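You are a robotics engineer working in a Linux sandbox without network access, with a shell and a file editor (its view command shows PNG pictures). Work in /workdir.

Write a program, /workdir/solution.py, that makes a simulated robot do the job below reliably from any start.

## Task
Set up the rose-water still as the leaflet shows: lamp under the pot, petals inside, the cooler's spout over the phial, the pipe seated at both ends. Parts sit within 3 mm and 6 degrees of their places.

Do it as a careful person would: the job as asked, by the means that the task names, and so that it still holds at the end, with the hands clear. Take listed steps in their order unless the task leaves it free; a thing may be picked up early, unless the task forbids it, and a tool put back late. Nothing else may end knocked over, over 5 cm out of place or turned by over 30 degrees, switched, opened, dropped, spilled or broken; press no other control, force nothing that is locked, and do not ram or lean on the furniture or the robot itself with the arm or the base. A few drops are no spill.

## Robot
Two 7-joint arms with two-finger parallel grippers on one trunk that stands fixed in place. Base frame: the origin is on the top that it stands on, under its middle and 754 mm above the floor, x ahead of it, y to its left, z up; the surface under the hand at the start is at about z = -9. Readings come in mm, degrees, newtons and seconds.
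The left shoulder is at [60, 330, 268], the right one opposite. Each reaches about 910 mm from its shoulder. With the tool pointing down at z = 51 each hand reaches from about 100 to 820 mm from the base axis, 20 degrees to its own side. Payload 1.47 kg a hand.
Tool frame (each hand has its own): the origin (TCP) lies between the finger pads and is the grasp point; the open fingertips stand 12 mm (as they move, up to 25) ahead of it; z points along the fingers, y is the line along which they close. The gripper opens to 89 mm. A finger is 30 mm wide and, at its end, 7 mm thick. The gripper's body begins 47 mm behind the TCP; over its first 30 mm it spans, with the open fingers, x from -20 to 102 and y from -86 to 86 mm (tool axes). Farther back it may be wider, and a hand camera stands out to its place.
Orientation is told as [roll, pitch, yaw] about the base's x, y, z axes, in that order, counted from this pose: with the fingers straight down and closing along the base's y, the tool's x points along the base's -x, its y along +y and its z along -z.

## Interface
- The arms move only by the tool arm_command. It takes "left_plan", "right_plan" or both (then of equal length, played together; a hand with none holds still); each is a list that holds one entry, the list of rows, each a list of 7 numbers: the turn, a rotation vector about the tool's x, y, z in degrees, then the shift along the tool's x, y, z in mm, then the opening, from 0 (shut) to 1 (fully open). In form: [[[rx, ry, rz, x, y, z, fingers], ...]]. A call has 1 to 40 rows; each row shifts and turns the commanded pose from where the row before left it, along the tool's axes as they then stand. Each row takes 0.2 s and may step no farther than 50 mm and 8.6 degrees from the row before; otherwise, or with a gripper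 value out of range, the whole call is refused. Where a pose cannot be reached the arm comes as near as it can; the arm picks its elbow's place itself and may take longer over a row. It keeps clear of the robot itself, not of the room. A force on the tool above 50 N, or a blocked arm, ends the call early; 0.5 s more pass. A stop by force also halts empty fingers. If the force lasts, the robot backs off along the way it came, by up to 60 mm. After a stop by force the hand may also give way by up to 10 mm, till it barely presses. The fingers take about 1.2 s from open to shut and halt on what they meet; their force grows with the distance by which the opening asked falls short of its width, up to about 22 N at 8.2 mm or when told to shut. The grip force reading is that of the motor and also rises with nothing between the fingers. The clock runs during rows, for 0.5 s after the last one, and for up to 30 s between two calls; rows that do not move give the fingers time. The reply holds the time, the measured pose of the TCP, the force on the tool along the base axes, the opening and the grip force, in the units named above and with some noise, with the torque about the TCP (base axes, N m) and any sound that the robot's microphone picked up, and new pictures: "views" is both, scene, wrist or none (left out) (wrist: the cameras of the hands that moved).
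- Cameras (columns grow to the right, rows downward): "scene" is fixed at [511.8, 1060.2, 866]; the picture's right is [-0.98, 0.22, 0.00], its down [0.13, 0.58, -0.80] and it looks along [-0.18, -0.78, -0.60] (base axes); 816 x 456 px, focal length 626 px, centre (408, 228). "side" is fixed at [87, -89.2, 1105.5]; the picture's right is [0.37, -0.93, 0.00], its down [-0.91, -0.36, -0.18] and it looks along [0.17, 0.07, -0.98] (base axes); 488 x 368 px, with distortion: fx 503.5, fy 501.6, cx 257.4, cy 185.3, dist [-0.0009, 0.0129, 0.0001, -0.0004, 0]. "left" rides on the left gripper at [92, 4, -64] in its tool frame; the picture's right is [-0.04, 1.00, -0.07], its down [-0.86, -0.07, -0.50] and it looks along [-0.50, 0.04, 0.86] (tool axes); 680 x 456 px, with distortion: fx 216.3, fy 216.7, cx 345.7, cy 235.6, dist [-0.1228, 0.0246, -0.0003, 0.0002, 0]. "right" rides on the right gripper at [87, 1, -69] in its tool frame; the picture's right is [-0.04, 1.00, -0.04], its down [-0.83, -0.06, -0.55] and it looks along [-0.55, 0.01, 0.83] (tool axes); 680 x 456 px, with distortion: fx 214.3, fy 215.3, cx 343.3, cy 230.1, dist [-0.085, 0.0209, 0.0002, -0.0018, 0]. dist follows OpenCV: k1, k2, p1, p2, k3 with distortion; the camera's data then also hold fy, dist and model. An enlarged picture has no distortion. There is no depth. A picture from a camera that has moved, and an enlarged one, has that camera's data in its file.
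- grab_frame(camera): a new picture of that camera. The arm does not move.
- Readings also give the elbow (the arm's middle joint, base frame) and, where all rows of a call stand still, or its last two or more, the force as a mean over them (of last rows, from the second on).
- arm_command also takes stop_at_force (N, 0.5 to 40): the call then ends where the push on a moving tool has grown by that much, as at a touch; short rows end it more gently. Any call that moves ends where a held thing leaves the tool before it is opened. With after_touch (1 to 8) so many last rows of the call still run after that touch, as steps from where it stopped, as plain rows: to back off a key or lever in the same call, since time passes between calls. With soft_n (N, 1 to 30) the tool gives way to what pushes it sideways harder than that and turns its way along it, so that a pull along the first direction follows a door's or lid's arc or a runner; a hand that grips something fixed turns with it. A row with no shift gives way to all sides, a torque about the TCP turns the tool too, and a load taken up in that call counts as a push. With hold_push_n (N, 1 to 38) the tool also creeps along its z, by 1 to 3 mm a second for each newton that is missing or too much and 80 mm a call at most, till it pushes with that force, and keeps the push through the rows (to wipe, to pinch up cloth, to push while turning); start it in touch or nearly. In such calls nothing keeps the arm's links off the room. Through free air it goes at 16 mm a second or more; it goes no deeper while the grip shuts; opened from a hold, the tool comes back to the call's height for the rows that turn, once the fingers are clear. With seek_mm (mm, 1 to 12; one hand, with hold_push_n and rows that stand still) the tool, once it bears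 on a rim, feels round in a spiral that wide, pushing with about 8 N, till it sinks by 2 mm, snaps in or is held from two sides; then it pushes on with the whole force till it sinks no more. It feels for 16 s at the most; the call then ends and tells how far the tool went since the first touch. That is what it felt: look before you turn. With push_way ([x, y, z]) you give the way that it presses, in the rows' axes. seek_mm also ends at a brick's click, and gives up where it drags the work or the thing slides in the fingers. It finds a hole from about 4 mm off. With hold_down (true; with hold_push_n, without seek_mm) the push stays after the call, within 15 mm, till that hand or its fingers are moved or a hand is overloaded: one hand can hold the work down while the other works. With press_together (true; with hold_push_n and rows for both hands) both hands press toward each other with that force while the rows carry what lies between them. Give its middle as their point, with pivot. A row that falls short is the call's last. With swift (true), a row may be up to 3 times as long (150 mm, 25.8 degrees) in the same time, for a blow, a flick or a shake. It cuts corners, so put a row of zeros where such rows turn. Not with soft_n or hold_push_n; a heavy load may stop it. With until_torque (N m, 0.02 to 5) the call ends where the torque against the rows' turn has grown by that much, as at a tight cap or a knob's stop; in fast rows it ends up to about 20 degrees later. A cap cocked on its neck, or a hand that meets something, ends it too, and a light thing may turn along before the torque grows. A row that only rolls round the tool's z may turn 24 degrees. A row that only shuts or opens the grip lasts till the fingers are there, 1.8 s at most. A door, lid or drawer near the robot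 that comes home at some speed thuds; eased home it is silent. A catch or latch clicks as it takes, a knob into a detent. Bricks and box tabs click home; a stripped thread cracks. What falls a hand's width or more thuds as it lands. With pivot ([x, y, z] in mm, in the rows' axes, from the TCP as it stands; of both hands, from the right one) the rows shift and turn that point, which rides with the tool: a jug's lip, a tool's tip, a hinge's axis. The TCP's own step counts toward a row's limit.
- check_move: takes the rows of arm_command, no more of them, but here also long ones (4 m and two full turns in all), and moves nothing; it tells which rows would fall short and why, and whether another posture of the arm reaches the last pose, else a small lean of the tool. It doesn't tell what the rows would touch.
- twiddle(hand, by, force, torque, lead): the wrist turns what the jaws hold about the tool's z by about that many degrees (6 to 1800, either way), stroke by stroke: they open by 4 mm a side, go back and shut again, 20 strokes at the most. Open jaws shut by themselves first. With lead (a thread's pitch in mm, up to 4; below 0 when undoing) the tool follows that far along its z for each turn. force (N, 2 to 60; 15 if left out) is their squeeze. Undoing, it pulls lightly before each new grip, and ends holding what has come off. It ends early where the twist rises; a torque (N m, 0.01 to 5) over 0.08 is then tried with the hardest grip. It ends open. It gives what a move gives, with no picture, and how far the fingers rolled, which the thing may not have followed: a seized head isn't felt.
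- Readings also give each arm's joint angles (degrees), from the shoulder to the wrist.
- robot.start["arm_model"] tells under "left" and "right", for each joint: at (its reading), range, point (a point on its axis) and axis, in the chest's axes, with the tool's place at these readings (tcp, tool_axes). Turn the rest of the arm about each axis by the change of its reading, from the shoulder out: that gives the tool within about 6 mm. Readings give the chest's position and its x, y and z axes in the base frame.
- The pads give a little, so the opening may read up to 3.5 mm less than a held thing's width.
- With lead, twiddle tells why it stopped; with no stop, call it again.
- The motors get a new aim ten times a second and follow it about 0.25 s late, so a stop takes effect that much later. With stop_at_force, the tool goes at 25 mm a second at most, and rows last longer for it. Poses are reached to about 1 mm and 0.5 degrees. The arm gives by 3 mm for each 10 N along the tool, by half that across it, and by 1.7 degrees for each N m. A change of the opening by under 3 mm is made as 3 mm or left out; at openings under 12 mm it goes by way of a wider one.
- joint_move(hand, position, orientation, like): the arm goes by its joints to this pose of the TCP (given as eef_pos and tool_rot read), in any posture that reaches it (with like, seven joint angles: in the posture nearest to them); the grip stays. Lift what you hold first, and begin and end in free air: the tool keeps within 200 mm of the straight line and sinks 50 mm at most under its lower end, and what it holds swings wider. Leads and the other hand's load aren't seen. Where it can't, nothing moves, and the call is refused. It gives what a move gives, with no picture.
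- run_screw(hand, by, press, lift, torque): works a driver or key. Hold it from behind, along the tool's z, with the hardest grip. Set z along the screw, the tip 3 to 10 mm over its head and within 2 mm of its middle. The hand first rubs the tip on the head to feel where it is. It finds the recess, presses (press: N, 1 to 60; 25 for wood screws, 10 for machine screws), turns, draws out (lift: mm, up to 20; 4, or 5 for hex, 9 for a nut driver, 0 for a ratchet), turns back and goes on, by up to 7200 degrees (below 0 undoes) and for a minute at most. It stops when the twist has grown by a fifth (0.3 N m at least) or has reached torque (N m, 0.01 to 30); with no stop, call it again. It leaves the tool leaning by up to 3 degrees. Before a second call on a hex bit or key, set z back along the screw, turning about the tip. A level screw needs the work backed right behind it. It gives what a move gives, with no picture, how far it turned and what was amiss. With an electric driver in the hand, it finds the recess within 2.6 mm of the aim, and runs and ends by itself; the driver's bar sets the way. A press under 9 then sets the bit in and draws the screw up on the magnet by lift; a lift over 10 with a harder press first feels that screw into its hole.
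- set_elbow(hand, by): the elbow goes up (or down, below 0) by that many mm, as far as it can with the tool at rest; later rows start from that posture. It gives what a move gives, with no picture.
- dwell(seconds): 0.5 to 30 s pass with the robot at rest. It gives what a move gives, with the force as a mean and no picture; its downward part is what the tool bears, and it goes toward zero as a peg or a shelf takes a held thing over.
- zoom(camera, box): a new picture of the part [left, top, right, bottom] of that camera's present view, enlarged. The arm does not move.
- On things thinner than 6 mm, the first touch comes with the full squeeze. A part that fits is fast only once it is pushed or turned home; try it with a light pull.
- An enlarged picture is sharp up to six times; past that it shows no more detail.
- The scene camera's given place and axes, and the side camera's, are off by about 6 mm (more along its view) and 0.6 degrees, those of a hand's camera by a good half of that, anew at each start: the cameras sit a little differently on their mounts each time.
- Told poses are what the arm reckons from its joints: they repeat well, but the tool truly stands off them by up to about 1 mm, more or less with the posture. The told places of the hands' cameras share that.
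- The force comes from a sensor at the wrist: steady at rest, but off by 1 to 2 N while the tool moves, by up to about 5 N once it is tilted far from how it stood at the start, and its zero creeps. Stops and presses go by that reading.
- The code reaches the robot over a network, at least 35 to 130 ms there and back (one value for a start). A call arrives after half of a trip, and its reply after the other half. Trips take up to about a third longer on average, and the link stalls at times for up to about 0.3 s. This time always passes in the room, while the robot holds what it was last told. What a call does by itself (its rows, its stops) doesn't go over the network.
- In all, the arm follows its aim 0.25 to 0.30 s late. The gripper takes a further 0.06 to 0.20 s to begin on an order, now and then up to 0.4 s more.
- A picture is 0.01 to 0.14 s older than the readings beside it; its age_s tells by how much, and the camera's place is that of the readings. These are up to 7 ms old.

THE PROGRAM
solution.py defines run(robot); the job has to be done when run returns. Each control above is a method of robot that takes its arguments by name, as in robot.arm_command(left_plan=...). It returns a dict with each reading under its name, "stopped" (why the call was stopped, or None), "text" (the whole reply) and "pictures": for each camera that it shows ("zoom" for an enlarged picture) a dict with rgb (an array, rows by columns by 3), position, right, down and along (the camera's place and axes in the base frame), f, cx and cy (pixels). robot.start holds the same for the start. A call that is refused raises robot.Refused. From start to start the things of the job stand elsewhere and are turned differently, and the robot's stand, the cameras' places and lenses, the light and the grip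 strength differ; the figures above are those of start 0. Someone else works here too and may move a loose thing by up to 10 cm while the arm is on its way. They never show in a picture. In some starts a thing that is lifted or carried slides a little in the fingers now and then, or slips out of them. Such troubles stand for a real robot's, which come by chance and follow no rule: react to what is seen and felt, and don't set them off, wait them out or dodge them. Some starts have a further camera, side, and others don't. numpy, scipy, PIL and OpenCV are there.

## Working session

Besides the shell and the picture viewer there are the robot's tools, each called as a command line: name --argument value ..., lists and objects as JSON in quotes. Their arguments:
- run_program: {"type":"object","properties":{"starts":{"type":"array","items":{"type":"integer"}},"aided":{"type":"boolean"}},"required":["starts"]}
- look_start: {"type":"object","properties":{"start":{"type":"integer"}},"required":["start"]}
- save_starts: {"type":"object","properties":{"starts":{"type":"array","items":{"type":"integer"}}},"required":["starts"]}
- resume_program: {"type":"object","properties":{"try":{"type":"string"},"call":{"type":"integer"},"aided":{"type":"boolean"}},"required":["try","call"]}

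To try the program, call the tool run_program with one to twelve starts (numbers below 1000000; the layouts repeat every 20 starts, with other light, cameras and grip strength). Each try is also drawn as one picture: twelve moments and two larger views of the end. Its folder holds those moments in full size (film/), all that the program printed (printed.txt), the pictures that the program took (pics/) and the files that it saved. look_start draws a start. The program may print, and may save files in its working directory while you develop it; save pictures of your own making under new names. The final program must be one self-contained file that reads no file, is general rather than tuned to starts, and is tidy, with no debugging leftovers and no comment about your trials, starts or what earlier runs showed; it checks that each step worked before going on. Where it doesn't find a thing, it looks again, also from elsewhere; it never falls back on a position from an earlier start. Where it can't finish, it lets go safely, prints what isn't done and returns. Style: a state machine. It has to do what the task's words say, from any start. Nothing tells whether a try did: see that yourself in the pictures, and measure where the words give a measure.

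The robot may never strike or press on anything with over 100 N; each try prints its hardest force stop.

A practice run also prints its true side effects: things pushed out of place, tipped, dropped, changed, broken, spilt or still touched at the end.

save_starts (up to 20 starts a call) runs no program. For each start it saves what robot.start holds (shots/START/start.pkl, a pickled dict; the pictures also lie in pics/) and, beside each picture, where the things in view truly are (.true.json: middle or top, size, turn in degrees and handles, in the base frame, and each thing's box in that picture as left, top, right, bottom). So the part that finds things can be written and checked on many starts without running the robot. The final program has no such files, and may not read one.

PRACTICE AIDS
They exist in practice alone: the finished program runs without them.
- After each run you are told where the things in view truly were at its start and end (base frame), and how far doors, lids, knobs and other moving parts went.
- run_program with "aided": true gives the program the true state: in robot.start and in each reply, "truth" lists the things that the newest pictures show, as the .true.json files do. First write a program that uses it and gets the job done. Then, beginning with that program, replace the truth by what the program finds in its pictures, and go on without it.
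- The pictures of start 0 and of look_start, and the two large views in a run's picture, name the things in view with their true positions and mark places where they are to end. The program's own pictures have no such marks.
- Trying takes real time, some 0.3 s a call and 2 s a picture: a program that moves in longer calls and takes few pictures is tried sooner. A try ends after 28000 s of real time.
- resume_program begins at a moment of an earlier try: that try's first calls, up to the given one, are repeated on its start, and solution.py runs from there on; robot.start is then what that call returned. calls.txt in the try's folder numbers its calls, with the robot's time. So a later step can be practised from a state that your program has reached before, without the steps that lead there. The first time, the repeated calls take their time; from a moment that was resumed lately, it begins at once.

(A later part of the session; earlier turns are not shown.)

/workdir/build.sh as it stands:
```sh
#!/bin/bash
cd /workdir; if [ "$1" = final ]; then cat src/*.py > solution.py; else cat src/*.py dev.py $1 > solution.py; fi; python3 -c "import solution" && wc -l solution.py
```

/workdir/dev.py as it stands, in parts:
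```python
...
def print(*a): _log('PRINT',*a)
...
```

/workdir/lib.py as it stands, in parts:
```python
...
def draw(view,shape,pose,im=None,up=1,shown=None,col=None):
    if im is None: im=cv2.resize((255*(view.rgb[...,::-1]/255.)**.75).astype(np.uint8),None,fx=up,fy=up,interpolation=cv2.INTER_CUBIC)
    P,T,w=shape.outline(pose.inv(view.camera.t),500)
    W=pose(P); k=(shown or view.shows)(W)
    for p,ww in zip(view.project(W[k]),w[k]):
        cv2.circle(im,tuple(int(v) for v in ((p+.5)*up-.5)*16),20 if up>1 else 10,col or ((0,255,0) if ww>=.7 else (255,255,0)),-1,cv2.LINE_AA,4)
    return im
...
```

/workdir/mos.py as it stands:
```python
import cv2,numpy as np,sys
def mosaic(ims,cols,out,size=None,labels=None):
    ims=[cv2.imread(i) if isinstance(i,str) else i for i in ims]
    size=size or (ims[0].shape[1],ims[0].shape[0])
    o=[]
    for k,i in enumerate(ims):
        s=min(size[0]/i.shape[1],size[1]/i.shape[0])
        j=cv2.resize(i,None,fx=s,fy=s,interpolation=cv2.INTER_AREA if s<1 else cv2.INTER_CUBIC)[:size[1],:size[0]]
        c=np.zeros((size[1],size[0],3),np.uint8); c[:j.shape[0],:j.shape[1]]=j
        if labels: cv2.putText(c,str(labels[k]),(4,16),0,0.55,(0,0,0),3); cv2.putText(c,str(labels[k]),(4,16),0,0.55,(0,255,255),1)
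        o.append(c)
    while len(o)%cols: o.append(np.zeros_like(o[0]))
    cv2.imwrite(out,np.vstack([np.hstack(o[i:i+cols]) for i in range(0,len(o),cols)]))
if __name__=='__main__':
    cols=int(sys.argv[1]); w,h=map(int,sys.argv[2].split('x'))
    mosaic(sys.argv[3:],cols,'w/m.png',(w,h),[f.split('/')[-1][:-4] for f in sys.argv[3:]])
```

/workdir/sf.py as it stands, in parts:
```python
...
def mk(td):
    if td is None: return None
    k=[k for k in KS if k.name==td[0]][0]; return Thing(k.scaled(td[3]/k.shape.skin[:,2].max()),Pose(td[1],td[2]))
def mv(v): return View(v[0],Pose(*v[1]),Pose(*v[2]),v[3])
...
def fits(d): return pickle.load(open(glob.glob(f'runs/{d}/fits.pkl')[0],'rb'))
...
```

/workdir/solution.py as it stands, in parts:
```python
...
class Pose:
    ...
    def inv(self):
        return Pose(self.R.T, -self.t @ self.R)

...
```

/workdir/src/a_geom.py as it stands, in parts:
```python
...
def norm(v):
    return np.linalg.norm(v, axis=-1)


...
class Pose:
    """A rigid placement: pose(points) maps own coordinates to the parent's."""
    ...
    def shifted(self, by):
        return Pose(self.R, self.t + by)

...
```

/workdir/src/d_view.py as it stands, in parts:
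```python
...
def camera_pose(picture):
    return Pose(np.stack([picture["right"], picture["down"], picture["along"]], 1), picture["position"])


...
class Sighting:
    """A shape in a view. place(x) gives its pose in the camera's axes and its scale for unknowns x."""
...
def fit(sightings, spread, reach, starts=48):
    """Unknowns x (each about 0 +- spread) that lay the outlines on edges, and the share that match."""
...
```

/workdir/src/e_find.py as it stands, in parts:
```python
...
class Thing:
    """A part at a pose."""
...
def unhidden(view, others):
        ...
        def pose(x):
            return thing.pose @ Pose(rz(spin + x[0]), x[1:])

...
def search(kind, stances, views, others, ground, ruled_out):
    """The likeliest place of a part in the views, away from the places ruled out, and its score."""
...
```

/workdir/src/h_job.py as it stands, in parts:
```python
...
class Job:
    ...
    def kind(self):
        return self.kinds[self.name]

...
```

View /workdir/start0/pics/000_scene.png

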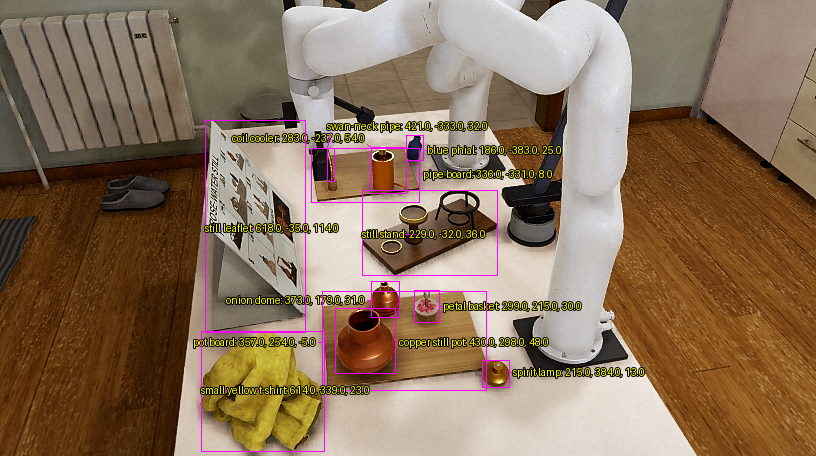

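```bash
cd /workdir && grep -n "== " runs/013_start62/log.txt | head -14; awk '/== GRASP lamp/{c++} c>=1' runs/013_start62/log.txt | head -70 | cut -c1-230
```

```text
1:== PREPARE stand t=0 real=0
19:== SURVEY stand t=43.5 real=46
52:== CHOOSE stand t=136.1 real=267
53:== LOCATE lamp t=136.1 real=267
62:== APPROACH lamp t=150.2 real=281
65:== GRASP lamp t=157.7 real=290
78:== CARRY lamp t=168.1 real=305
82:== SEAT lamp t=179.0 real=322
92:== RECOVER lamp t=186.7 real=333
96:== CARRY lamp t=188.7 real=337
100:== SEAT lamp t=193.0 real=344
110:== RECOVER lamp t=201.2 real=357
114:== CARRY lamp t=203.2 real=361
118:== SEAT lamp t=207.4 real=369
== GRASP lamp t=157.7 real=290
  follow l 2 -> [181.9 425.6 101.1] err [-0.1  0.  -0.1] 0.0d w 33.1 F [ 0.  -0.3  0.1] 
  fit#25 lamp 1 q 0.78 dx [-1.44 -0.68 -0.48  0.96  0.27  0.01]  at [182.58 428.25   1.09] tilt 0.9 
  fit#26 basket 1 q 0.74 dx [-0.47 -0.74 -0.22 -0.32 -0.1   0.  ]  at [235.36 338.27   1.84] tilt 0.6 
  fit#27 dome 1 q 0.77 dx [ 0.13 -0.54  5.17  0.06  0.51  0.02]  at [324.16 350.46   1.3 ] tilt 0.9 
  fit#28 lamp 1 q 0.99 dx [-1.14  0.13  0.96  0.08  0.2  -0.  ]  at [182.9  428.79   2.52] tilt 0.3 
  follow l 2 -> [181.7 425.4  50.6] err [ 0.21 -0.32 -0.01] 0.2d w 33.1 F [ 0.  -0.2 -0.1] 
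  fit#29 lamp 1 q 0.95 dx [-0.42 -0.59  0.35 -0.04 -0.01 -0.  ]  at [182.48 428.19   2.87] tilt 0.3 
  follow l 1 -> [181.7 425.4  50.6] err [ 0.64  0.24 -0.36] 0.4d w 33.1 F [ 0.  -0.1  0. ] 
  follow l 2 -> [181.7 425.4  50.7] err [0.  0.  0.1] 0.0d w 16.8 F [0.4 0.  0.1] 
  follow l 1 -> [181.2 425.6  76.5] err [-0.5  0.2  0.8] 0.0d w 16.8 F [ 0.2 -0.3 -0.6] 
  fit#30 lamp 1 q 0.96 dx [-0.25  0.49  0.11 -0.   -0.18 -0.31]  at [17.14 -0.15 44.75] tilt 162.2 
  fit#31 lamp 1 q 0.96 dx [-0.27  0.49  0.12 -0.01 -0.23 -0.3 ]  at [17.12 -0.15 44.76] tilt 162.2 
== CARRY lamp t=168.1 real=305
  follow l 19 -> [325.2  31.2 119.6] err [ 1.59 -0.19 -2.  ] 0.3d w 16.8 F [-0.8  0.1 -0.5] 
  follow l 4 -> [354.9 -24.9 121.4] err [ 0.    0.68 -0.25] 0.3d w 16.8 F [-0.6  0.1 -0.5] 
  fit#32 stand 2 q 0.82 dx [ 0.31  0.81  0.62 -0.09 -0.    0.11] [ 0.   -0.07 -0.02 -0.06] at [277.18 -35.41  -5.22] tilt 0.2 yaw -174.0
== SEAT lamp t=179.0 real=322
  fit#33 lamp 1 q 0.97 dx [-0.16  0.07  0.18 -0.05 -0.1   0.06]  at [16.96 -0.06 44.93] tilt 162.3 
  fit#34 lamp 1 q 0.96 dx [-0.18  0.08  0.21 -0.06 -0.13  0.06]  at [16.93 -0.06 44.96] tilt 162.3 
  follow l 2 -> [354.5 -25.2  77.5] err [-0.8  -0.55  0.84] 0.2d w 16.8 F [-0.7  0.1 -0.5] 
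  fit#35 lamp 1 q 0.69 dx [-0.18  0.04  0.12 -0.14 -0.28  0.24]  at [16.71  0.02 45.06] tilt 162.6 
  fit#36 lamp 1 q 0.68 dx [-0.2   0.04  0.14 -0.14 -0.4   0.24]  at [16.66  0.03 45.08] tilt 162.7 
  follow l 1 -> [355.5 -24.7  72.4] err [ 0.26  0.04 -0.3 ] 0.3d w 16.8 F [-0.8 -0.2 -0.4] 
  follow l 1 -> [355.4 -24.8  69. ] err [ 0.16 -0.05  0.3 ] 0.4d w 16.8 F [-0.8 -0.1 -0.3] 
  follow l 1 -> [355.1 -24.2  63.4] err [-0.14  0.59  8.8 ] 0.1d w 16.8 F [-0.9  0.4 -0.1] stopped in row 6 (left hand): the force on the tool changed by as much as was asked; the c
PRINT lamp: it ended 4 mm above its seat
== RECOVER lamp t=186.7 real=333
  follow l 1 -> [355.2 -25.   93.9] err [ 0.1 -0.8  0.5] 0.0d w 16.8 F [-0.9 -0.1 -0.6] 
  fit#37 lamp 1 q 0.97 dx [ 0.25 -0.01 -0.21  0.02  0.31 -0.04]  at [17.04  0.   44.85] tilt 162.2 
  fit#38 lamp 1 q 0.97 dx [ 0.27 -0.01 -0.23  0.03  0.39 -0.04]  at [17.08  0.   44.82] tilt 162.2 
== CARRY lamp t=188.7 real=337
  follow l 3 -> [323.9  32.5 121.7] err [ 0.35  0.39 -0.58] 0.2d w 16.8 F [-0.9  0.  -0.5] 
  follow l 4 -> [354.9 -24.7 122.5] err [-0.28 -0.02  0.19] 0.2d w 16.8 F [-1.  -0.3 -0.6] 
  fit#39 stand 2 q 0.85 dx [ 0.18 -0.19 -0.09 -0.09 -0.01 -0.02] [ 0.    0.06  0.08 -0.05] at [277.37 -35.67  -5.31] tilt 0.2 yaw -174.0
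== SEAT lamp t=193.0 real=344
  fit#40 lamp 1 q 0.98 dx [-0.12  0.02  0.15  0.04  0.11 -0.1 ]  at [16.94  0.01 44.99] tilt 162.1 
  fit#41 lamp 1 q 0.98 dx [-0.12  0.01  0.15  0.05  0.15 -0.1 ]  at [16.95  0.   44.99] tilt 162.1 
  follow l 2 -> [355.6 -25.1  76.7] err [ 0.08 -0.13  0.07] 0.3d w 16.8 F [-0.7 -0.1 -0.6] 
  fit#42 lamp 1 q 0.68 dx [-0.07  0.03  0.03 -0.11 -0.16  0.21]  at [16.83  0.07 45.02] tilt 162.3 
  fit#43 lamp 1 q 0.68 dx [-0.08  0.03  0.03 -0.11 -0.22  0.21]  at [16.81  0.07 45.03] tilt 162.4 
  follow l 1 -> [355.8 -25.2  72.7] err [ 0.36 -0.19  0.08] 0.4d w 16.8 F [-0.9  0.  -0.6] 
  follow l 1 -> [355.3 -25.   68.7] err [-0.14  0.03  0.08] 0.4d w 16.8 F [-0.7  0.  -0.6] 
  follow l 1 -> [354.5 -24.3  63.3] err [-0.94  0.78  8.77] 0.4d w 16.8 F [-0.7  0.8 -0.3] stopped in row 7 (left hand): the force on the tool changed by as much as was asked; the c
PRINT lamp: it ended 4 mm above its seat
== RECOVER lamp t=201.2 real=357
  follow l 1 -> [355.2 -24.7  93.9] err [ 0.7 -0.4  0.6] 0.4d w 16.8 F [-0.8 -0.1 -0.5] 
  fit#44 lamp 1 q 0.98 dx [ 0.22 -0.05 -0.18  0.04  0.15 -0.06]  at [17.09  0.01 44.84] tilt 162.1 
  fit#45 lamp 1 q 0.98 dx [ 0.24 -0.05 -0.2   0.04  0.18 -0.06]  at [17.12  0.01 44.82] tilt 162.1 
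== CARRY lamp t=203.2 real=361
  follow l 3 -> [323.9  32.7 121.8] err [ 0.21  0.84 -0.39] 0.3d w 16.8 F [-0.7 -0.1 -0.5] 
  follow l 4 -> [355.1 -25.6 121.8] err [-0.24 -0.69 -0.44] 0.2d w 16.8 F [-1.   0.  -0.8] 
  fit#46 stand 2 q 0.84 dx [-0.28  0.15  0.19 -0.07 -0.01 -0.02] [ 0.   -0.06  0.02 -0.01] at [277.1  -35.58  -5.12] tilt 0.3 yaw -174.0
== SEAT lamp t=207.4 real=369
  fit#47 lamp 1 q 0.97 dx [-0.12  0.02  0.13  0.04  0.1  -0.09]  at [16.99  0.01 44.96] tilt 162.0 
  fit#48 lamp 1 q 0.97 dx [-0.13  0.02  0.14  0.04  0.12 -0.09]  at [16.99  0.01 44.98] tilt 162.0 
  follow l 2 -> [354.4 -24.6  77.2] err [-0.82  0.23  0.38] 0.3d w 16.8 F [-0.7  0.  -0.7] 
  fit#49 lamp 1 q 0.68 dx [-0.13  0.03  0.05 -0.11 -0.24  0.2 ]  at [16.8   0.07 45.03] tilt 162.3 
  fit#50 lamp 1 q 0.69 dx [-0.15  0.03  0.06 -0.11 -0.33  0.2 ]  at [16.76  0.07 45.04] tilt 162.4 
  follow l 1 -> [355.8 -25.2  72.9] err [ 0.65 -0.31  0.09] 0.4d w 16.8 F [-0.7 -0.4 -0.6] 
  follow l 1 -> [355.1 -24.4  68.6] err [-0.05  0.51 -0.21] 0.2d w 16.8 F [-0.7  0.1 -0.3] 
  follow l 1 -> [355.  -24.3  63.3] err [-0.15  0.69  8.58] 0.2d w 16.8 F [-0.9  0.5  0. ] stopped in row 6 (left hand): the force on the tool changed by as much as was asked; the c
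PRINT lamp: it ended 4 mm above its seat
== RECOVER lamp t=215.3 real=382
  follow l 1 -> [355.2 -24.4  93.1] err [ 0.2 -0.1 -0.2] 0.0d w 16.8 F [-0.8 -0.1 -0.8] 
  fit#51 lamp 1 q 0.97 dx [ 0.21 -0.02 -0.15  0.05  0.23 -0.09]  at [17.06  0.04 44.87] tilt 162.1 
  fit#52 lamp 1 q 0.97 dx [ 0.23 -0.02 -0.16  0.05  0.29 -0.09]  at [17.1   0.04 44.86] tilt 162.0 
== CARRY lamp t=217.3 real=386
  follow l 3 -> [323.9  32.2 122.6] err [0.42 0.28 0.25] 0.2d w 16.8 F [-0.8 -0.1 -0.3] 
  follow l 4 -> [354.7 -25.4 121.7] err [-0.43 -0.55 -0.77] 0.2d w 16.8 F [-0.7 -0.1 -0.8] 
```

```bash
cd /workdir && awk '/== GRASP pot/{c++} c>=1' runs/013_start63/log.txt | head -34 | cut -c1-230; echo; awk '/== GRASP pot/{c++} c>=1' runs/013_start72/log.txt | head -34 | cut -c1-230; echo;  awk '/== GRASP dome/{c++} c>=1' runs/013_start75/log.txt | head -24 | cut -c1-230
```

```text
== GRASP pot t=279.5 real=500
  follow l 2 -> [371.9 559.4 165. ] err [-0.1 -0.1  0.4] 0.0d w 73.3 F [-0.1  0.4  0.2] 
  fit#59 pot 1 q 0.60 dx [-1.8  -2.55 -0.45  0.14  0.37  0.11]  at [376.87 529.69  -2.72] tilt 14.0 
  fit#60 basket 1 q 0.59 dx [-2.37  0.38  2.4   0.03 -3.   -0.01]  at [291.8  317.29   2.34] tilt 1.7 
  fit#61 pot 1 q 0.87 dx [-1.26 -1.01  1.18  0.01 -0.03  0.06]  at [377.74 531.13  -1.07] tilt 14.1 
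  follow l 2 -> [378.3 554.5  92.1] err [0.07 0.17 0.75] 0.4d w 73.3 F [-0.2  0.4  0.3] 
  fit#62 pot 1 q 0.88 dx [ 0.46  0.25  0.87 -0.02 -0.16  0.07]  at [378.35 531.36  -0.2 ] tilt 14.1 
  follow l 1 -> [378.2 554.7  92.3] err [-0.35  0.1   0.09] 0.4d w 73.3 F [-0.1  0.4  0.4] 
  follow l 2 -> [378.3 554.7  92.3] err [0.1 0.  0. ] 0.0d w 56.2 F [-0.1  0.3  0.7] 
  follow l 1 -> [377.8 554.  117. ] err [-0.5 -0.7 -0.3] 0.1d w 56.2 F [ 0.1  0.7 -2.7] 
  fit#63 pot 1 q 0.26 dx [-1.37 -0.12 -0.37 -0.05 -0.6   0.01]  at [-1.15  0.24 95.02] tilt 179.8 
  fit#64 pot 1 q 0.26 dx [-0.82 -0.1  -1.6  -0.07 -4.66 -0.01]  at [-4.17  0.28 93.65] tilt 175.8 
PRINT pot: cannot see how it sits in the hand
== RECOVER pot t=290.4 real=515
  follow l 1 -> [377.1 553.9 146.6] err [-0.7 -0.1 -0.4] 0.0d w 56.2 F [-0.1  0.7 -2.9] 
  fit#65 pot 1 q 0.24 dx [-1.57 -0.09 -0.88  0.16 -0.16  0.  ]  at [-0.97  0.09 94.52] tilt 179.7 
  fit#66 pot 1 q 0.24 dx [-1.71 -0.18  0.97 -0.14 -3.2  -0.01]  at [-3.78  0.26 96.3 ] tilt 177.2 
PRINT pot: cannot see how it sits in the hand
== RECOVER pot t=292.6 real=520
  follow l 1 -> [378.  553.9 176.6] err [0.9 0.  0. ] 0.0d w 56.2 F [ 0.   0.6 -3. ] 
== SET_ASIDE pot t=294.8 real=523
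  follow l 15 -> [418.5 225.1 160.1] err [-1.49 -0.16 -0.91] 0.2d w 55.9 F [ 0.1  0.  -3.1] 
  follow l 1 -> [420.9 225.7 113.8] err [0.91 0.44 6.25] 0.5d w 55.9 F [ 0.2 -0.1 -3.4] stopped in row 12 (left hand): the force on the tool changed by as much as was asked; the 
  follow l 2 -> [421.2 225.8 114. ] err [0.3 0.1 0.2] 0.1d w 65.0 F [0.6 0.9 0.1] 
  TRUTH copper still pot [379.0, 545.0, 50.0] -> [432.0, 232.0, 45.0] yaw -166.0 tilt 0 size [109.0, 107.0, 102.0]
  follow l 1 -> [421.3 225.  133.8] err [ 0.14 -0.6  -0.2 ] 0.1d w 65.0 F [ 0.1  0.1 -0.4] 
  follow l 1 -> [420.5 225.2 179.2] err [-0.72  0.58  0.4 ] 0.0d w 65.0 F [ 0.  -0.1 -0.2] 
== INSPECT pot t=306.5 real=539
  follow l 2 -> [420.8 224.9 242.4] err [ 0.3  -0.3   0.25] 0.1d w 65.0 F [ 0.  -0.2 -0.3] 
  swing l [266. 216. 242.]  [ 29. -60.  -0. 160.   0.  71.  -3.]
  swing l [125.  62. 242.]  [ 74. -41.   2. 149.   1.  71.  -3.]
  fit#67 stand 2 q 0.75 dx [-0.04  0.27 -0.43  0.01 -0.13  0.06] [ 0.    0.19 -0.69  0.54] at [236.22  66.05  -7.9 ] tilt 0.2 yaw 166.3
  fit#68 lamp 2 q 0.82 dx [ 0.68  0.41  0.14 -0.25  0.14 -0.01] [ 0.    0.16 -1.07  0.12] at [317.04  46.08  11.09] tilt 0.1 
CRASH Traceback (most recent call last):

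== GRASP pot t=257.2 real=401
  follow l 2 -> [367.6 358.4 158.2] err [0. 0. 0.] 0.1d w 70.7 F [-0.2  0.3  0.5] 
  fit#61 pot 1 q 0.76 dx [-0.81  1.17 -0.21 -0.02 -0.31  0.01]  at [366.76 360.09   5.25] tilt 0.0 
  fit#62 dome 1 q 0.60 dx [-1.3  -1.02 -1.29  0.02 -0.54 -0.  ]  at [323.51 252.9    4.26] tilt 0.5 
  fit#63 pot 1 q 0.97 dx [-0.77  1.19  0.26 -0.07 -0.14  0.  ]  at [366.65 360.06   5.71] tilt 0.2 
  follow l 2 -> [366.6 360.5  97. ] err [-0.36  0.29 -0.61] 0.2d w 70.7 F [-0.2  0.1  0.5] 
  fit#64 pot 1 q 0.96 dx [ 0.43  0.04  0.48 -0.02 -0.05  0.  ]  at [367.13 360.09   6.19] tilt 0.2 
  follow l 1 -> [367.6 360.5  98.4] err [0.25 0.23 0.31] 0.3d w 70.7 F [-0.1 -0.1  0.1] 
  follow l 2 -> [367.8 360.   98.4] err [ 0.2 -0.5  0. ] 0.0d w 53.7 F [0.4 0.3 0.4] 
  follow l 1 -> [366.8 360.  123.2] err [-1.   0.  -0.2] 0.0d w 53.7 F [-0.5  0.   0. ] 
  fit#65 pot 1 q 0.25 dx [ 0.11  0.15  0.14  0.17 -0.39  0.01]  at [-1.04 -0.12 92.34] tilt 179.4 
  fit#66 pot 1 q 0.29 dx [-3.12 -0.16  0.51 -0.22  0.5  -0.  ]  at [-3.53 -0.11 92.71] tilt 179.6 
PRINT pot: cannot see how it sits in the hand
== RECOVER pot t=267.8 real=416
  follow l 1 -> [367.1 360.  153.3] err [0.3 0.  0.1] 0.1d w 53.7 F [-0.1  0.2 -2.6] 
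  fit#67 pot 1 q 0.19 dx [0.32 0.16 0.86 0.19 0.07 0.01]  at [-0.45 -0.13 93.07] tilt 179.8 
  fit#68 pot 1 q 0.24 dx [ 3.93  0.02  2.12  0.07 -3.73  0.02]  at [ 0.   -0.17 94.22] tilt 176.0 
PRINT pot: cannot see how it sits in the hand
== RECOVER pot t=269.7 real=420
  follow l 1 -> [367.2 360.  183.1] err [ 0.1  0.  -0.2] 0.0d w 53.7 F [ 0.2  0.  -3. ] 
== SET_ASIDE pot t=271.7 real=422
  follow l 10 -> [420.  149.4 163. ] err [-0.53 -0.59  1.  ] 0.4d w 53.7 F [-0.2  0.2 -2.7] 
  follow l 1 -> [421.  151.2 115.3] err [0.47 1.21 5.31] 0.3d w 53.2 F [ 0.  -0.2 -2.5] stopped in row 12 (left hand): the force on the tool changed by as much as was asked; the 
  follow l 2 -> [421.1 151.1 115.3] err [ 0.1 -0.1  0. ] 0.0d w 62.1 F [-0.2 -0.2  0. ] 
  TRUTH copper still pot [368.0, 361.0, 55.0] -> [421.0, 151.0, 47.0] yaw 161.0 tilt 0 size [103.0, 101.0, 96.0]
  follow l 1 -> [420.8 151.  135.6] err [-0.28 -0.13  0.3 ] 0.0d w 62.1 F [-0.2  0.1  0.2] 
  follow l 1 -> [420.7 150.5 180.5] err [-0.06 -0.57 -0.1 ] 0.0d w 62.1 F [-0.4  0.2  0.1] 
== INSPECT pot t=282.3 real=436
  follow l 2 -> [420.8 150.6 247.8] err [0.1  0.1  0.02] 0.0d w 62.1 F [-0.1  0.3 -0.1] 
  swing l [330.  50. 248.]  [ 42. -18.   4. 132.   1.  64.   0.]
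  swing l [135. -60. 248.]  [ 74. -15.   5. 129.   1.  66.  -1.]
  fit#69 stand 2 q 0.80 dx [-0.    2.   -0.33  0.03  0.01 -0.19] [ 0.   -0.03  0.14  0.05] at [254.13 -38.99  -2.01] tilt 0.1 yaw -91.8
  fit#70 lamp 2 q 0.83 dx [-0.04  0.09  0.19  0.28 -0.19 -0.  ] [ 0.   -0.09  0.01  0.04] at [256.45  38.66  16.06] tilt 0.5 
CRASH Traceback (most recent call last):

== GRASP dome t=425.3 real=622
  follow l 2 -> [292.7 330.7 127.1] err [-0.1  0.1  0.1] 0.1d w 33.1 F [0.1 0.3 0.2] 
  fit#100 dome 1 q 0.79 dx [-2.07  0.95 -0.04  0.13  0.35 -0.  ]  at [294.34 332.16   0.47] tilt 0.4 
  fit#101 dome 1 q 0.98 dx [-1.37  0.87  0.77 -0.01 -0.05 -0.  ]  at [295.28 332.01   1.28] tilt 0.1 
  follow l 2 -> [291.8 331.3  80.6] err [ 0.5  -0.56 -0.13] 0.3d w 32.8 F [ 0.   0.2 -0.2] 
  fit#102 dome 1 q 0.96 dx [ 0.23 -0.06  0.45 -0.03 -0.06 -0.  ]  at [295.54 331.93   1.73] tilt 0.1 
  follow l 1 -> [291.1 332.3  81.7] err [-0.38  0.47  0.52] 0.3d w 32.8 F [ 0.2  0.4 -0.2] 
  follow l 2 -> [291.  332.3  81.6] err [-0.1  0.  -0.1] 0.1d w 16.4 F [ 0.1  0.4 -0.2] 
  follow l 1 -> [291.1 332.  106.4] err [ 0.1 -0.3 -0.2] 0.1d w 0.0 F [ 0.2  0.  -0.2] stopped in row 6 (left hand): the held thing left the tool; the commanded pose is now the 
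PRINT dome: the move was stopped in row 6 (left hand): the held thing left the tool; the commanded pose is now the measured one
== RECOVER dome t=435.3 real=634
  TRUTH onion dome [297.0, 332.0, 36.0] -> [298.0, 348.0, 36.0] yaw 148.0 tilt 0 size [56.0, 56.0, 65.0]
  follow l 2 -> [291.  332.  106.2] err [-0.1  0.  -0.2] 0.1d w 7.9 F [ 0.   0.3 -0.5] 
  follow l 2 -> [290.7 331.7 254.8] err [-0.3  -0.3   0.44] 0.1d w 7.9 F [ 0.4  0.4 -0.3] 
== INSPECT dome t=439.0 real=637
  swing l [304. 225. 254.]  [ 24. -46.  -0. 151.  -0.  72.  -0.]
  swing l [152.  71. 254.]  [ 69. -42.   1. 149.   1.  72.  -1.]
  fit#103 stand 2 q 0.78 dx [-0.14  0.06 -0.47 -0.03 -0.01  0.07] [ 0.   -0.4   0.22 -0.17] at [276.39  93.94  -6.82] tilt 0.2 yaw -14.3
  fit#104 phial 2 q 0.92 dx [-0.19  0.16 -0.47 -0.09 -0.47  0.  ] [ 0.   -0.41  0.47 -0.33] at [380.33  68.    11.2 ] tilt 0.1 
CRASH Traceback (most recent call last):
  File "solution.py", line 1641, in run
    _truth(robot.start); spy=_Spy(robot); _J.append(Job(spy)); _J[0].run()
                                                               ~~~~~~~~~^^
  File "solution.py", line 1095, in run
```

```bash
cd /workdir && cat sf.py | head -50; ls runs/013_start62; ls runs/013_start62/pics | head -5; grep -i -A3 "stand" runs/013_start62/printed.txt | head; python3 sf.py 013_start62 32:0 32:1 33 35
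```

```text
# usage: sf.py run_dir fit_ids... : overlays (green = result, red = start)
from lib import *
def mk(td):
    if td is None: return None
    k=[k for k in KS if k.name==td[0]][0]; return Thing(k.scaled(td[3]/k.shape.skin[:,2].max()),Pose(td[1],td[2]))
def mv(v): return View(v[0],Pose(*v[1]),Pose(*v[2]),v[3])
KS=still_kinds()
def fits(d): return pickle.load(open(glob.glob(f'runs/{d}/fits.pkl')[0],'rb'))
def crop(im,v,t,size=(420,315)):
    p=v.project(t.points); lo,hi=p.min(0),p.max(0); lo=np.maximum(lo,0); hi=np.minimum(hi,v.size); c=(lo+hi)/2
    h=max((hi-lo)[0]/4,(hi-lo)[1]/3,20)*.62*np.array([4,3]); s=size[0]/(2*h[0])
    M=np.array([[s,0,-(c[0]-h[0])*s],[0,s,-(c[1]-h[1])*s]]); return cv2.warpAffine(im,M,size,flags=cv2.INTER_AREA),M
def tile(v,ts,size=(420,315)):
    im,M=crop((255*(v.rgb[...,::-1]/255.)**.75).astype(np.uint8),v,ts[-1][0],size)
    for t,col in ts:
        P,T,w=t.kind.shape.outline(t.pose.inv(v.camera.t),260); W=t.pose(P)
        for p in v.project(W[v.shows(W)])@M[:,:2].T+M[:,2]: cv2.circle(im,tuple(int(x) for x in p*16),9,col,-1,cv2.LINE_AA,4)
    return im
if __name__=='__main__':
    ims=[];L=[]
    for a in sys.argv[1:]:
        if '_' in a: F=fits(a); continue
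        f=F[int(a.split(':')[0])]; t=mk(f[1]) or mk(f[0])
        for j,v in enumerate(f[2]):
            if ':' in a and str(j) not in a.split(':')[1]: continue
            ims.append(tile(mv(v),[(t,(0,255,0))])); L.append(f'{a} {t.kind.name} {f[-1]:.2f}')
    mosaic(ims,min(3,len(ims)),'w/m.png',labels=L)
calls.txt
film
film.png
fits.pkl
log.txt
pics
printed.txt
solution.py
000_left.json
000_left.png
000_right.json
000_right.png
000_scene.json
```

View /workdir/w/m.png

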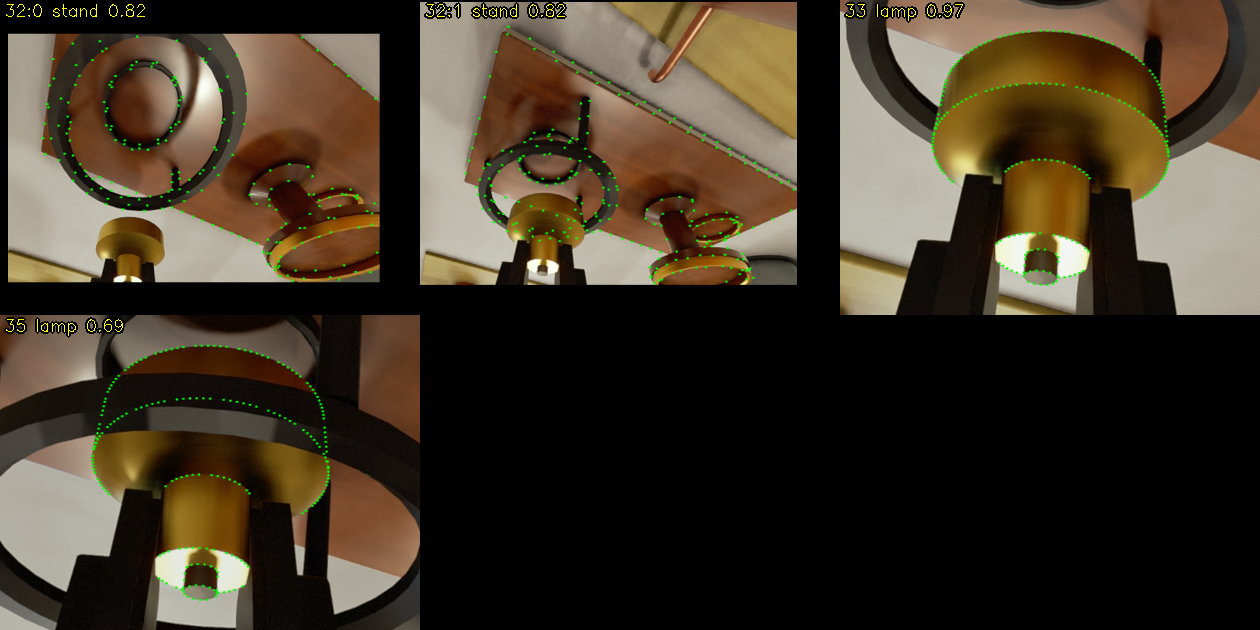

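```bash
cd /workdir && ./build.sh && cat lib.py | head -20; cat > w/tclose.py <<'E'
import sys,re; sys.path.insert(0,'/workdir')
from sf import *
ims=[];L=[]
for d in sorted(sum((glob.glob(f'runs/{a}*') for a in sys.argv[1:]),[])):
    F=pickle.load(open(d+'/fits.pkl','rb')); lines=open(d+'/log.txt').read().split('\n')
    for i,l in enumerate(lines):
        if l.startswith('== SEAT') and 'pipe' not in l:
            k=int(re.search(r'fit#(\d+)',lines[i-1])[1]); car=mk(F[k][1])
            j=i+1; ids=[]
            while not lines[j].startswith('=='): 
                m=re.search(r'fit#(\d+)',lines[j]); j+=1
                if m: ids.append(int(m[1]))
            if len(ids)<4: continue
            f=F[ids[2]]; v=mv(f[2][0]); ld=mk(f[1])
            if norm(v.tool.t)<1e-6:
                print('relative'); continue
print('done')
E
python3 w/tclose.py 013_start62 | sort | uniq -c; ls runs/013_start62/pics | wc -l; ls runs/013_start62/pics | sed -n 40,56p; cat runs/013_start62/pics/$(ls runs/013_start62/pics | sed -n 41p)
```

```text
1692 solution.py
import glob,os,pickle,json,sys,time
for _f in sorted(glob.glob('/workdir/src/*.py')): exec(compile(open(_f).read(),_f,'exec'))
from mos import mosaic
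np.set_printoptions(precision=2,suppress=True,linewidth=200)
NAMES=dict(stand='still stand',lamp='spirit lamp',phial='blue phial',pot='copper still pot',basket='petal basket',dome='onion dome',cooler='coil cooler',pipe='swan-neck pipe')
SH={n:globals()[n+'_shape']() for n in NAMES}
def campose(z): return Pose(np.stack([z['right'],z['down'],z['along']],1),z['position'])
def true_scale(T): return max(T['still stand']['size'])/300
def true_pose(T,n):
    t=T[NAMES[n]]; s=true_scale(T); R=rz(t['yaw']); k=SH[n].skin*s; mid=(k.min(0)+k.max(0))/2
    p=np.array(t['centre'],float)-R@mid
    return Pose(R,p)
def draw(view,shape,pose,im=None,up=1,shown=None,col=None):
    if im is None: im=cv2.resize((255*(view.rgb[...,::-1]/255.)**.75).astype(np.uint8),None,fx=up,fy=up,interpolation=cv2.INTER_CUBIC)
    P,T,w=shape.outline(pose.inv(view.camera.t),500)
    W=pose(P); k=(shown or view.shows)(W)
    for p,ww in zip(view.project(W[k]),w[k]):
        cv2.circle(im,tuple(int(v) for v in ((p+.5)*up-.5)*16),20 if up>1 else 10,col or ((0,255,0) if ww>=.7 else (255,255,0)),-1,cv2.LINE_AA,4)
    return im
def load9(s):
      1 done
      9 relative
144
080_zoom.png
084_zoom.json
084_zoom.png
087_zoom.json
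087_zoom.png
088_zoom.json
088_zoom.png
096_zoom.json
096_zoom.png
097_zoom.json
097_zoom.png
100_zoom.json
100_zoom.png
104_zoom.json
104_zoom.png
109_zoom.json
109_zoom.png
{"position": [281.4, 329.3, 305.3], "right": [0.0389, -0.9951, -0.0911], "down": [-0.847, -0.0812, 0.5254], "along": [-0.5302, 0.0568, -0.8459], "f": 1069.1, "cx": 599.2, "cy": 528.8, "age_s": 0.028}
```

```bash
cd /workdir && cat > w/tclose.py <<'E'
import sys,re; sys.path.insert(0,'/workdir')
from sf import *
def jsons(d):
    return [json.load(open(f)) for f in sorted(glob.glob(d+'/pics/*_zoom.json'))]
def cam_of(d,v,cache={}):
    if d not in cache:
        cache[d]={cv2.imread(f)[::8,::8,::-1].tobytes():f for f in glob.glob(d+'/pics/*_zoom.png')}
    f=cache[d].get(v.rgb[::8,::8].tobytes())
    return f and camera_pose(json.load(open(f[:-3]+'json')))
def cases(pats):
  for d in sorted(sum((glob.glob(f'runs/{a}*') for a in pats),[])):
    F=pickle.load(open(d+'/fits.pkl','rb')); lines=open(d+'/log.txt').read().split('\n')
    for i,l in enumerate(lines):
        if l.startswith('== SEAT') and 'pipe' not in l:
            k=int(re.search(r'fit#(\d+)',lines[i-1])[1]); car=mk(F[k][1]); cv=mv(F[k][2][-1]); others=[mk(o) for o in F[k][3]]
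            j=i+1; ids=[]; stop=None
            while not lines[j].startswith(('==','CRASH')): 
                m=re.search(r'fit#(\d+)',lines[j])
                if 'stopped in' in lines[j]: stop=re.search(r'err (\[.*?\])',lines[j])[1]
                j+=1
                if m: ids.append(int(m[1]))
            if len(ids)<4: continue
            f=F[ids[2]]; v=mv(f[2][0]); ld=mk(f[1])
            a,b=cam_of(d,cv),cam_of(d,v)
            if a is None or b is None: continue
            tool=b@a.inv@cv.tool
            if norm(v.tool.t)>1: ld=Thing(ld.kind,v.tool.inv@ld.pose)
            else: v.camera,v.tool=tool@v.camera,tool
            chk=next((x for x in lines[j:j+4] if 'seated' in x),'')
            yield d,v,ld,car,others,stop,chk,[mv(x) for x in F[k][2]]
if __name__=='__main__':
  ims=[];L=[]
  for d,v,ld,car,others,stop,chk,cvs in cases(sys.argv[1:]):
    seat=car.pose@Pose(t=ld.kind.seat-car.kind.seat); top=seat(ld.kind.entry*Z)
    foot=ld.kind.shape.skin; r=norm(foot[foot[:,2]<ld.kind.entry+1,:2]).max()
    sh=unhidden(v,others+[Thing(ld.kind,v.tool@ld.pose)])
    out=[]
    for R in (r+9,115):
        s=Sighting(v,car.kind.shape,lambda x:(v.camera.inv@car.pose.shifted(x),1),lambda p:sh(p)&(norm(p-top)<R),most=3000)
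        x,q=fit([s],(1,1,.3),4); out.append(f'{x} {q:.2f}')
    print(d[5:],ld.kind.name,*out,'stop',stop,chk[8:60])
    if len(ims)<12 and ld.kind.name=='lamp' and (d not in L):
        im=draw(v,car.kind.shape,car.pose,shown=sh); ims.append(cv2.resize(im,(440,295),interpolation=cv2.INTER_AREA)); L.append(d)
  mosaic(ims,3,'w/m.png',labels=L)
E
OMP_NUM_THREADS=1 python3 w/tclose.py 012 013 | sort -k2,2 -s
```

```text
012_start60 basket [-0.13  0.2  -0.09] 0.96 [-0.12  0.18  0.02] 0.94 stop [-0.39 -0.02  5.02]  basket True [ 0.06 -0.69 -0.29] tilt 0.1 
012_start66 basket [ 0.2   0.08 -0.08] 0.98 [ 0.21  0.05 -0.04] 0.99 stop [ 0.51 -1.37  4.86]  basket True [1.35 1.   0.24] tilt 0.3 
012_start69 basket [-0.17  0.05 -0.02] 0.98 [-0.18  0.06  0.02] 0.96 stop [-0.94 -0.23  4.65]  basket True [-0.38 -0.27  0.05] tilt 0.1 
013_start73 basket [-0.01  0.33 -0.1 ] 0.96 [-0.02  0.35 -0.16] 0.95 stop [0.37 0.12 5.19]  basket True [0.7  0.33 0.27] tilt 0.2 
013_start75 basket [-0.25  0.16  0.01] 0.99 [-0.24  0.15  0.09] 0.99 stop [ 0.87 -1.5   5.36]  basket True [ 1.22 -0.04  0.26] tilt 0.1 
012_start60 cooler [-0.11 -0.07  0.02] 0.72 [-0.2  -0.13  0.  ] 0.78 stop [0.03 0.36 6.37]  cooler True [0.19 0.64 0.46] tilt 0.2 [-0.05 -0.16 
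012_start66 cooler [ 0.28 -0.24  0.03] 0.78 [ 0.26 -0.32  0.09] 0.69 stop [0.28 0.29 6.33]  cooler True [-0.04 -0.08  1.17] tilt 0.4 [ 0.38 -0.
012_start69 cooler [0.07 0.13 0.04] 0.86 [-0.03  0.07  0.08] 0.84 stop [0.27 0.08 5.96]  cooler True [ 0.89 -0.01  0.72] tilt 0.0 [-0.    0.
013_start73 cooler [0.22 0.31 0.03] 0.71 [0.13 0.33 0.07] 0.76 stop [ 0.54 -0.48  5.93]  cooler True [-0.21  0.2   0.4 ] tilt 0.1 [-0.06  0.
012_start60 dome [ 0.14 -0.03  0.02] 0.90 [ 0.14 -0.05  0.18] 0.91 stop [-0.58 -0.36  5.59]  dome True [-0.11 -0.2   0.38] tilt 0.6 
012_start66 dome [-0.21 -0.2   0.  ] 0.89 [-0.21 -0.22  0.01] 0.91 stop [ 0.05 -0.5   5.11]  dome True [0.47 0.59 0.63] tilt 0.4 
012_start69 dome [-0.09 -0.39  0.02] 0.91 [-0.08 -0.4   0.05] 0.90 stop [-0.69  0.39  5.41]  dome True [0.42 0.8  0.15] tilt 0.1 
013_start73 dome [-0.42  0.7   0.07] 0.87 [-0.44  0.69  0.05] 0.89 stop [ 0.11 -0.69  5.15]  dome True [ 0.79 -0.31 -0.25] tilt 0.1 
012_start60 lamp [-0.05  0.23  0.02] 0.73 [-0.24 -0.12  0.24] 0.93 stop [ 0.09 -0.2   5.56]  lamp True [ 0.02 -0.35  0.57] tilt 0.3 
012_start66 lamp [-0.29  0.01  0.04] 0.79 [-0.26 -0.31 -0.01] 0.94 stop [0.06 0.02 5.41]  lamp True [-0.42 -0.69  0.99] tilt 0.2 
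012_start69 lamp [-0.65 -0.55 -0.02] 0.71 [-0.87 -0.99 -0.03] 0.93 stop [ 0.06 -0.34  5.33]  lamp True [-0.17 -0.17  1.21] tilt 0.1 
013_start61 lamp [-0.03  0.07  0.02] 0.33 [ 0.85 -0.62  0.05] 0.85 stop [-0.21 -0.76  5.26]  lamp True [-0.35 -0.09  1.29] tilt 0.6 
013_start62 lamp [0.07 0.43 0.03] 0.89 [ 0.    0.4  -0.14] 0.96 stop [-0.14  0.59  8.8 ] 
013_start62 lamp [-0.11  0.59  0.06] 0.86 [-0.16  0.63 -0.19] 0.96 stop [-0.94  0.78  8.77] 
013_start62 lamp [0.03 0.26 0.02] 0.87 [-0.    0.28 -0.34] 0.97 stop [-0.15  0.69  8.58] 
013_start62 lamp [-0.02  0.03  0.02] 0.86 [-0.03 -0.07 -0.14] 0.97 stop [0.11 0.17 9.02] 
013_start62 lamp [0.11 0.18 0.03] 0.87 [ 0.1   0.1  -0.14] 0.95 stop [0.61 0.07 9.63] 
013_start62 lamp [-0.12  0.16  0.05] 0.90 [-0.19  0.38 -0.21] 0.96 stop [0.18 0.23 9.4 ] 
013_start62 lamp [-0.07  0.31  0.05] 0.92 [-0.09  0.39 -0.08] 0.98 stop [-0.41  0.7   9.09] 
013_start62 lamp [-0.18  0.07  0.09] 0.92 [-0.27  0.19 -0.04] 0.96 stop [-0.27  0.41  8.81] 
013_start62 lamp [-0.07  0.31  0.08] 0.91 [-0.04  0.32  0.04] 0.96 stop [-0.17  0.76  9.04] 
013_start63 lamp [ 0.06 -0.06  0.  ] 0.39 [-0.06 -0.15  0.04] 0.90 stop [ 0.47 -0.08  5.8 ]  lamp True [-1.16  0.29  1.49] tilt 0.3 
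013_start64 lamp [0.01 0.21 0.04] 0.45 [ 0.03  0.33 -0.07] 0.95 stop [ 0.56 -0.13  5.51]  lamp True [-0.75  0.29  1.35] tilt 0.2 
013_start70 lamp [-0.12  0.19  0.02] 0.42 [ 0.28 -0.2   0.27] 0.95 stop [-0.01 -0.66  5.7 ]  lamp True [-0.28  0.47  1.18] tilt 0.2 
013_start72 lamp [0.28 0.15 0.02] 0.43 [ 0.71 -0.15  0.22] 0.93 stop [ 0.34 -0.45  6.05]  lamp True [0.68 0.11 1.41] tilt 0.3 
013_start73 lamp [0.01 0.25 0.16] 0.92 [-0.06  0.35  0.16] 0.95 stop [0.14 0.22 5.48]  lamp True [0.2  0.84 0.52] tilt 0.4 
013_start74 lamp [-0.16  0.07  0.02] 0.42 [-0.19 -0.06  0.04] 0.92 stop [ 0.1  -0.39  5.94]  lamp True [-0.92 -0.28  1.25] tilt 0.3 
013_start75 lamp [0.01 0.14 0.03] 0.66 [ 0.08 -0.23  0.08] 0.95 stop [ 0.05 -0.31  5.56]  lamp True [ 0.09 -0.71  0.6 ] tilt 0.1 
012_start60 phial [-0.76 -0.39  0.29] 0.82 [-0.5  -0.25  0.51] 0.89 stop [0.58 0.35 6.56]  phial True [ 0.56 -0.1   1.3 ] tilt 0.5 
012_start66 phial [-0.14  0.16  0.01] 0.88 [-0.18  0.28  0.21] 0.90 stop [-0.09  0.37  6.14]  phial True [0.75 0.03 1.68] tilt 0.3 
012_start69 phial [-0.19  0.12  0.01] 0.84 [-0.15  0.15  0.03] 0.86 stop [-0.07 -0.26  6.05]  phial True [ 1.05 -0.21  1.54] tilt 0.4 
013_start63 phial [ 0.06 -0.21  0.03] 0.84 [ 0.07 -0.13 -0.09] 0.87 stop [-0.18  0.42  5.98]  phial True [ 0.77 -0.43  1.6 ] tilt 0.3 
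013_start72 phial [0. 0. 0.] 0.00 [-0.19 -0.06 -0.13] 0.94 stop [0.53 0.34 5.78]  phial True [0.17 0.46 0.49] tilt 0.2 
013_start73 phial [0. 0. 0.] 0.00 [-0.24 -0.17  0.08] 0.96 stop [-0.26 -0.07  5.81]  phial True [ 0.06 -0.53  0.16] tilt 0.1 
013_start74 phial [ 0.05 -0.49  0.05] 0.97 [-0.01 -0.37  0.23] 0.98 stop [ 0.41  0.12 10.96] 
013_start74 phial [ 0.29 -0.25  0.06] 0.93 [ 0.24 -0.19  0.14] 0.96 stop [0.27 0.33 5.75]  phial True [ 0.52 -0.44  1.16] tilt 0.6 
013_start75 phial [-0.59  0.13  0.05] 0.88 [-0.4   0.18  0.38] 0.91 stop [0.29 0.6  5.26]  phial True [0.7  0.1  0.94] tilt 0.5 
012_start60 pot [-0.08 -0.08 -0.  ] 0.93 [-0.08 -0.05  0.07] 0.89 stop [-0.4   0.17  6.12]  pot True [-0.13  0.68 -0.1 ] tilt 0.4 
012_start66 pot [-0.34  0.43  0.01] 0.62 [-0.03  0.63 -0.06] 0.86 stop [-0.01  0.02  5.5 ]  pot True [ 0.13  0.17 -0.16] tilt 0.5 
012_start69 pot [-0.25 -0.12  0.01] 0.70 [-0.25 -0.17  0.03] 0.83 stop [-0.27  0.18  6.57]  pot True [-0.26 -0.2   1.07] tilt 1.0 
013_start73 pot [-0.04  0.36  0.  ] 0.70 [-0.09  0.34 -0.08] 0.79 stop [-0.06  0.47  6.38]  pot True [-0.46 -0.64  0.16] tilt 0.8 
013_start74 pot [-0.17  0.88  0.02] 0.80 [0.37 0.93 0.04] 0.92 stop [0.16 0.8  5.89]  pot True [0.7  0.22 0.22] tilt 0.2 
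013_start75 pot [-0.    0.16  0.  ] 0.81 [-0.03  0.09  0.02] 0.91 stop [ 0.13 -0.    6.12]  pot True [-0.2   0.76  0.33] tilt 0.0 
```

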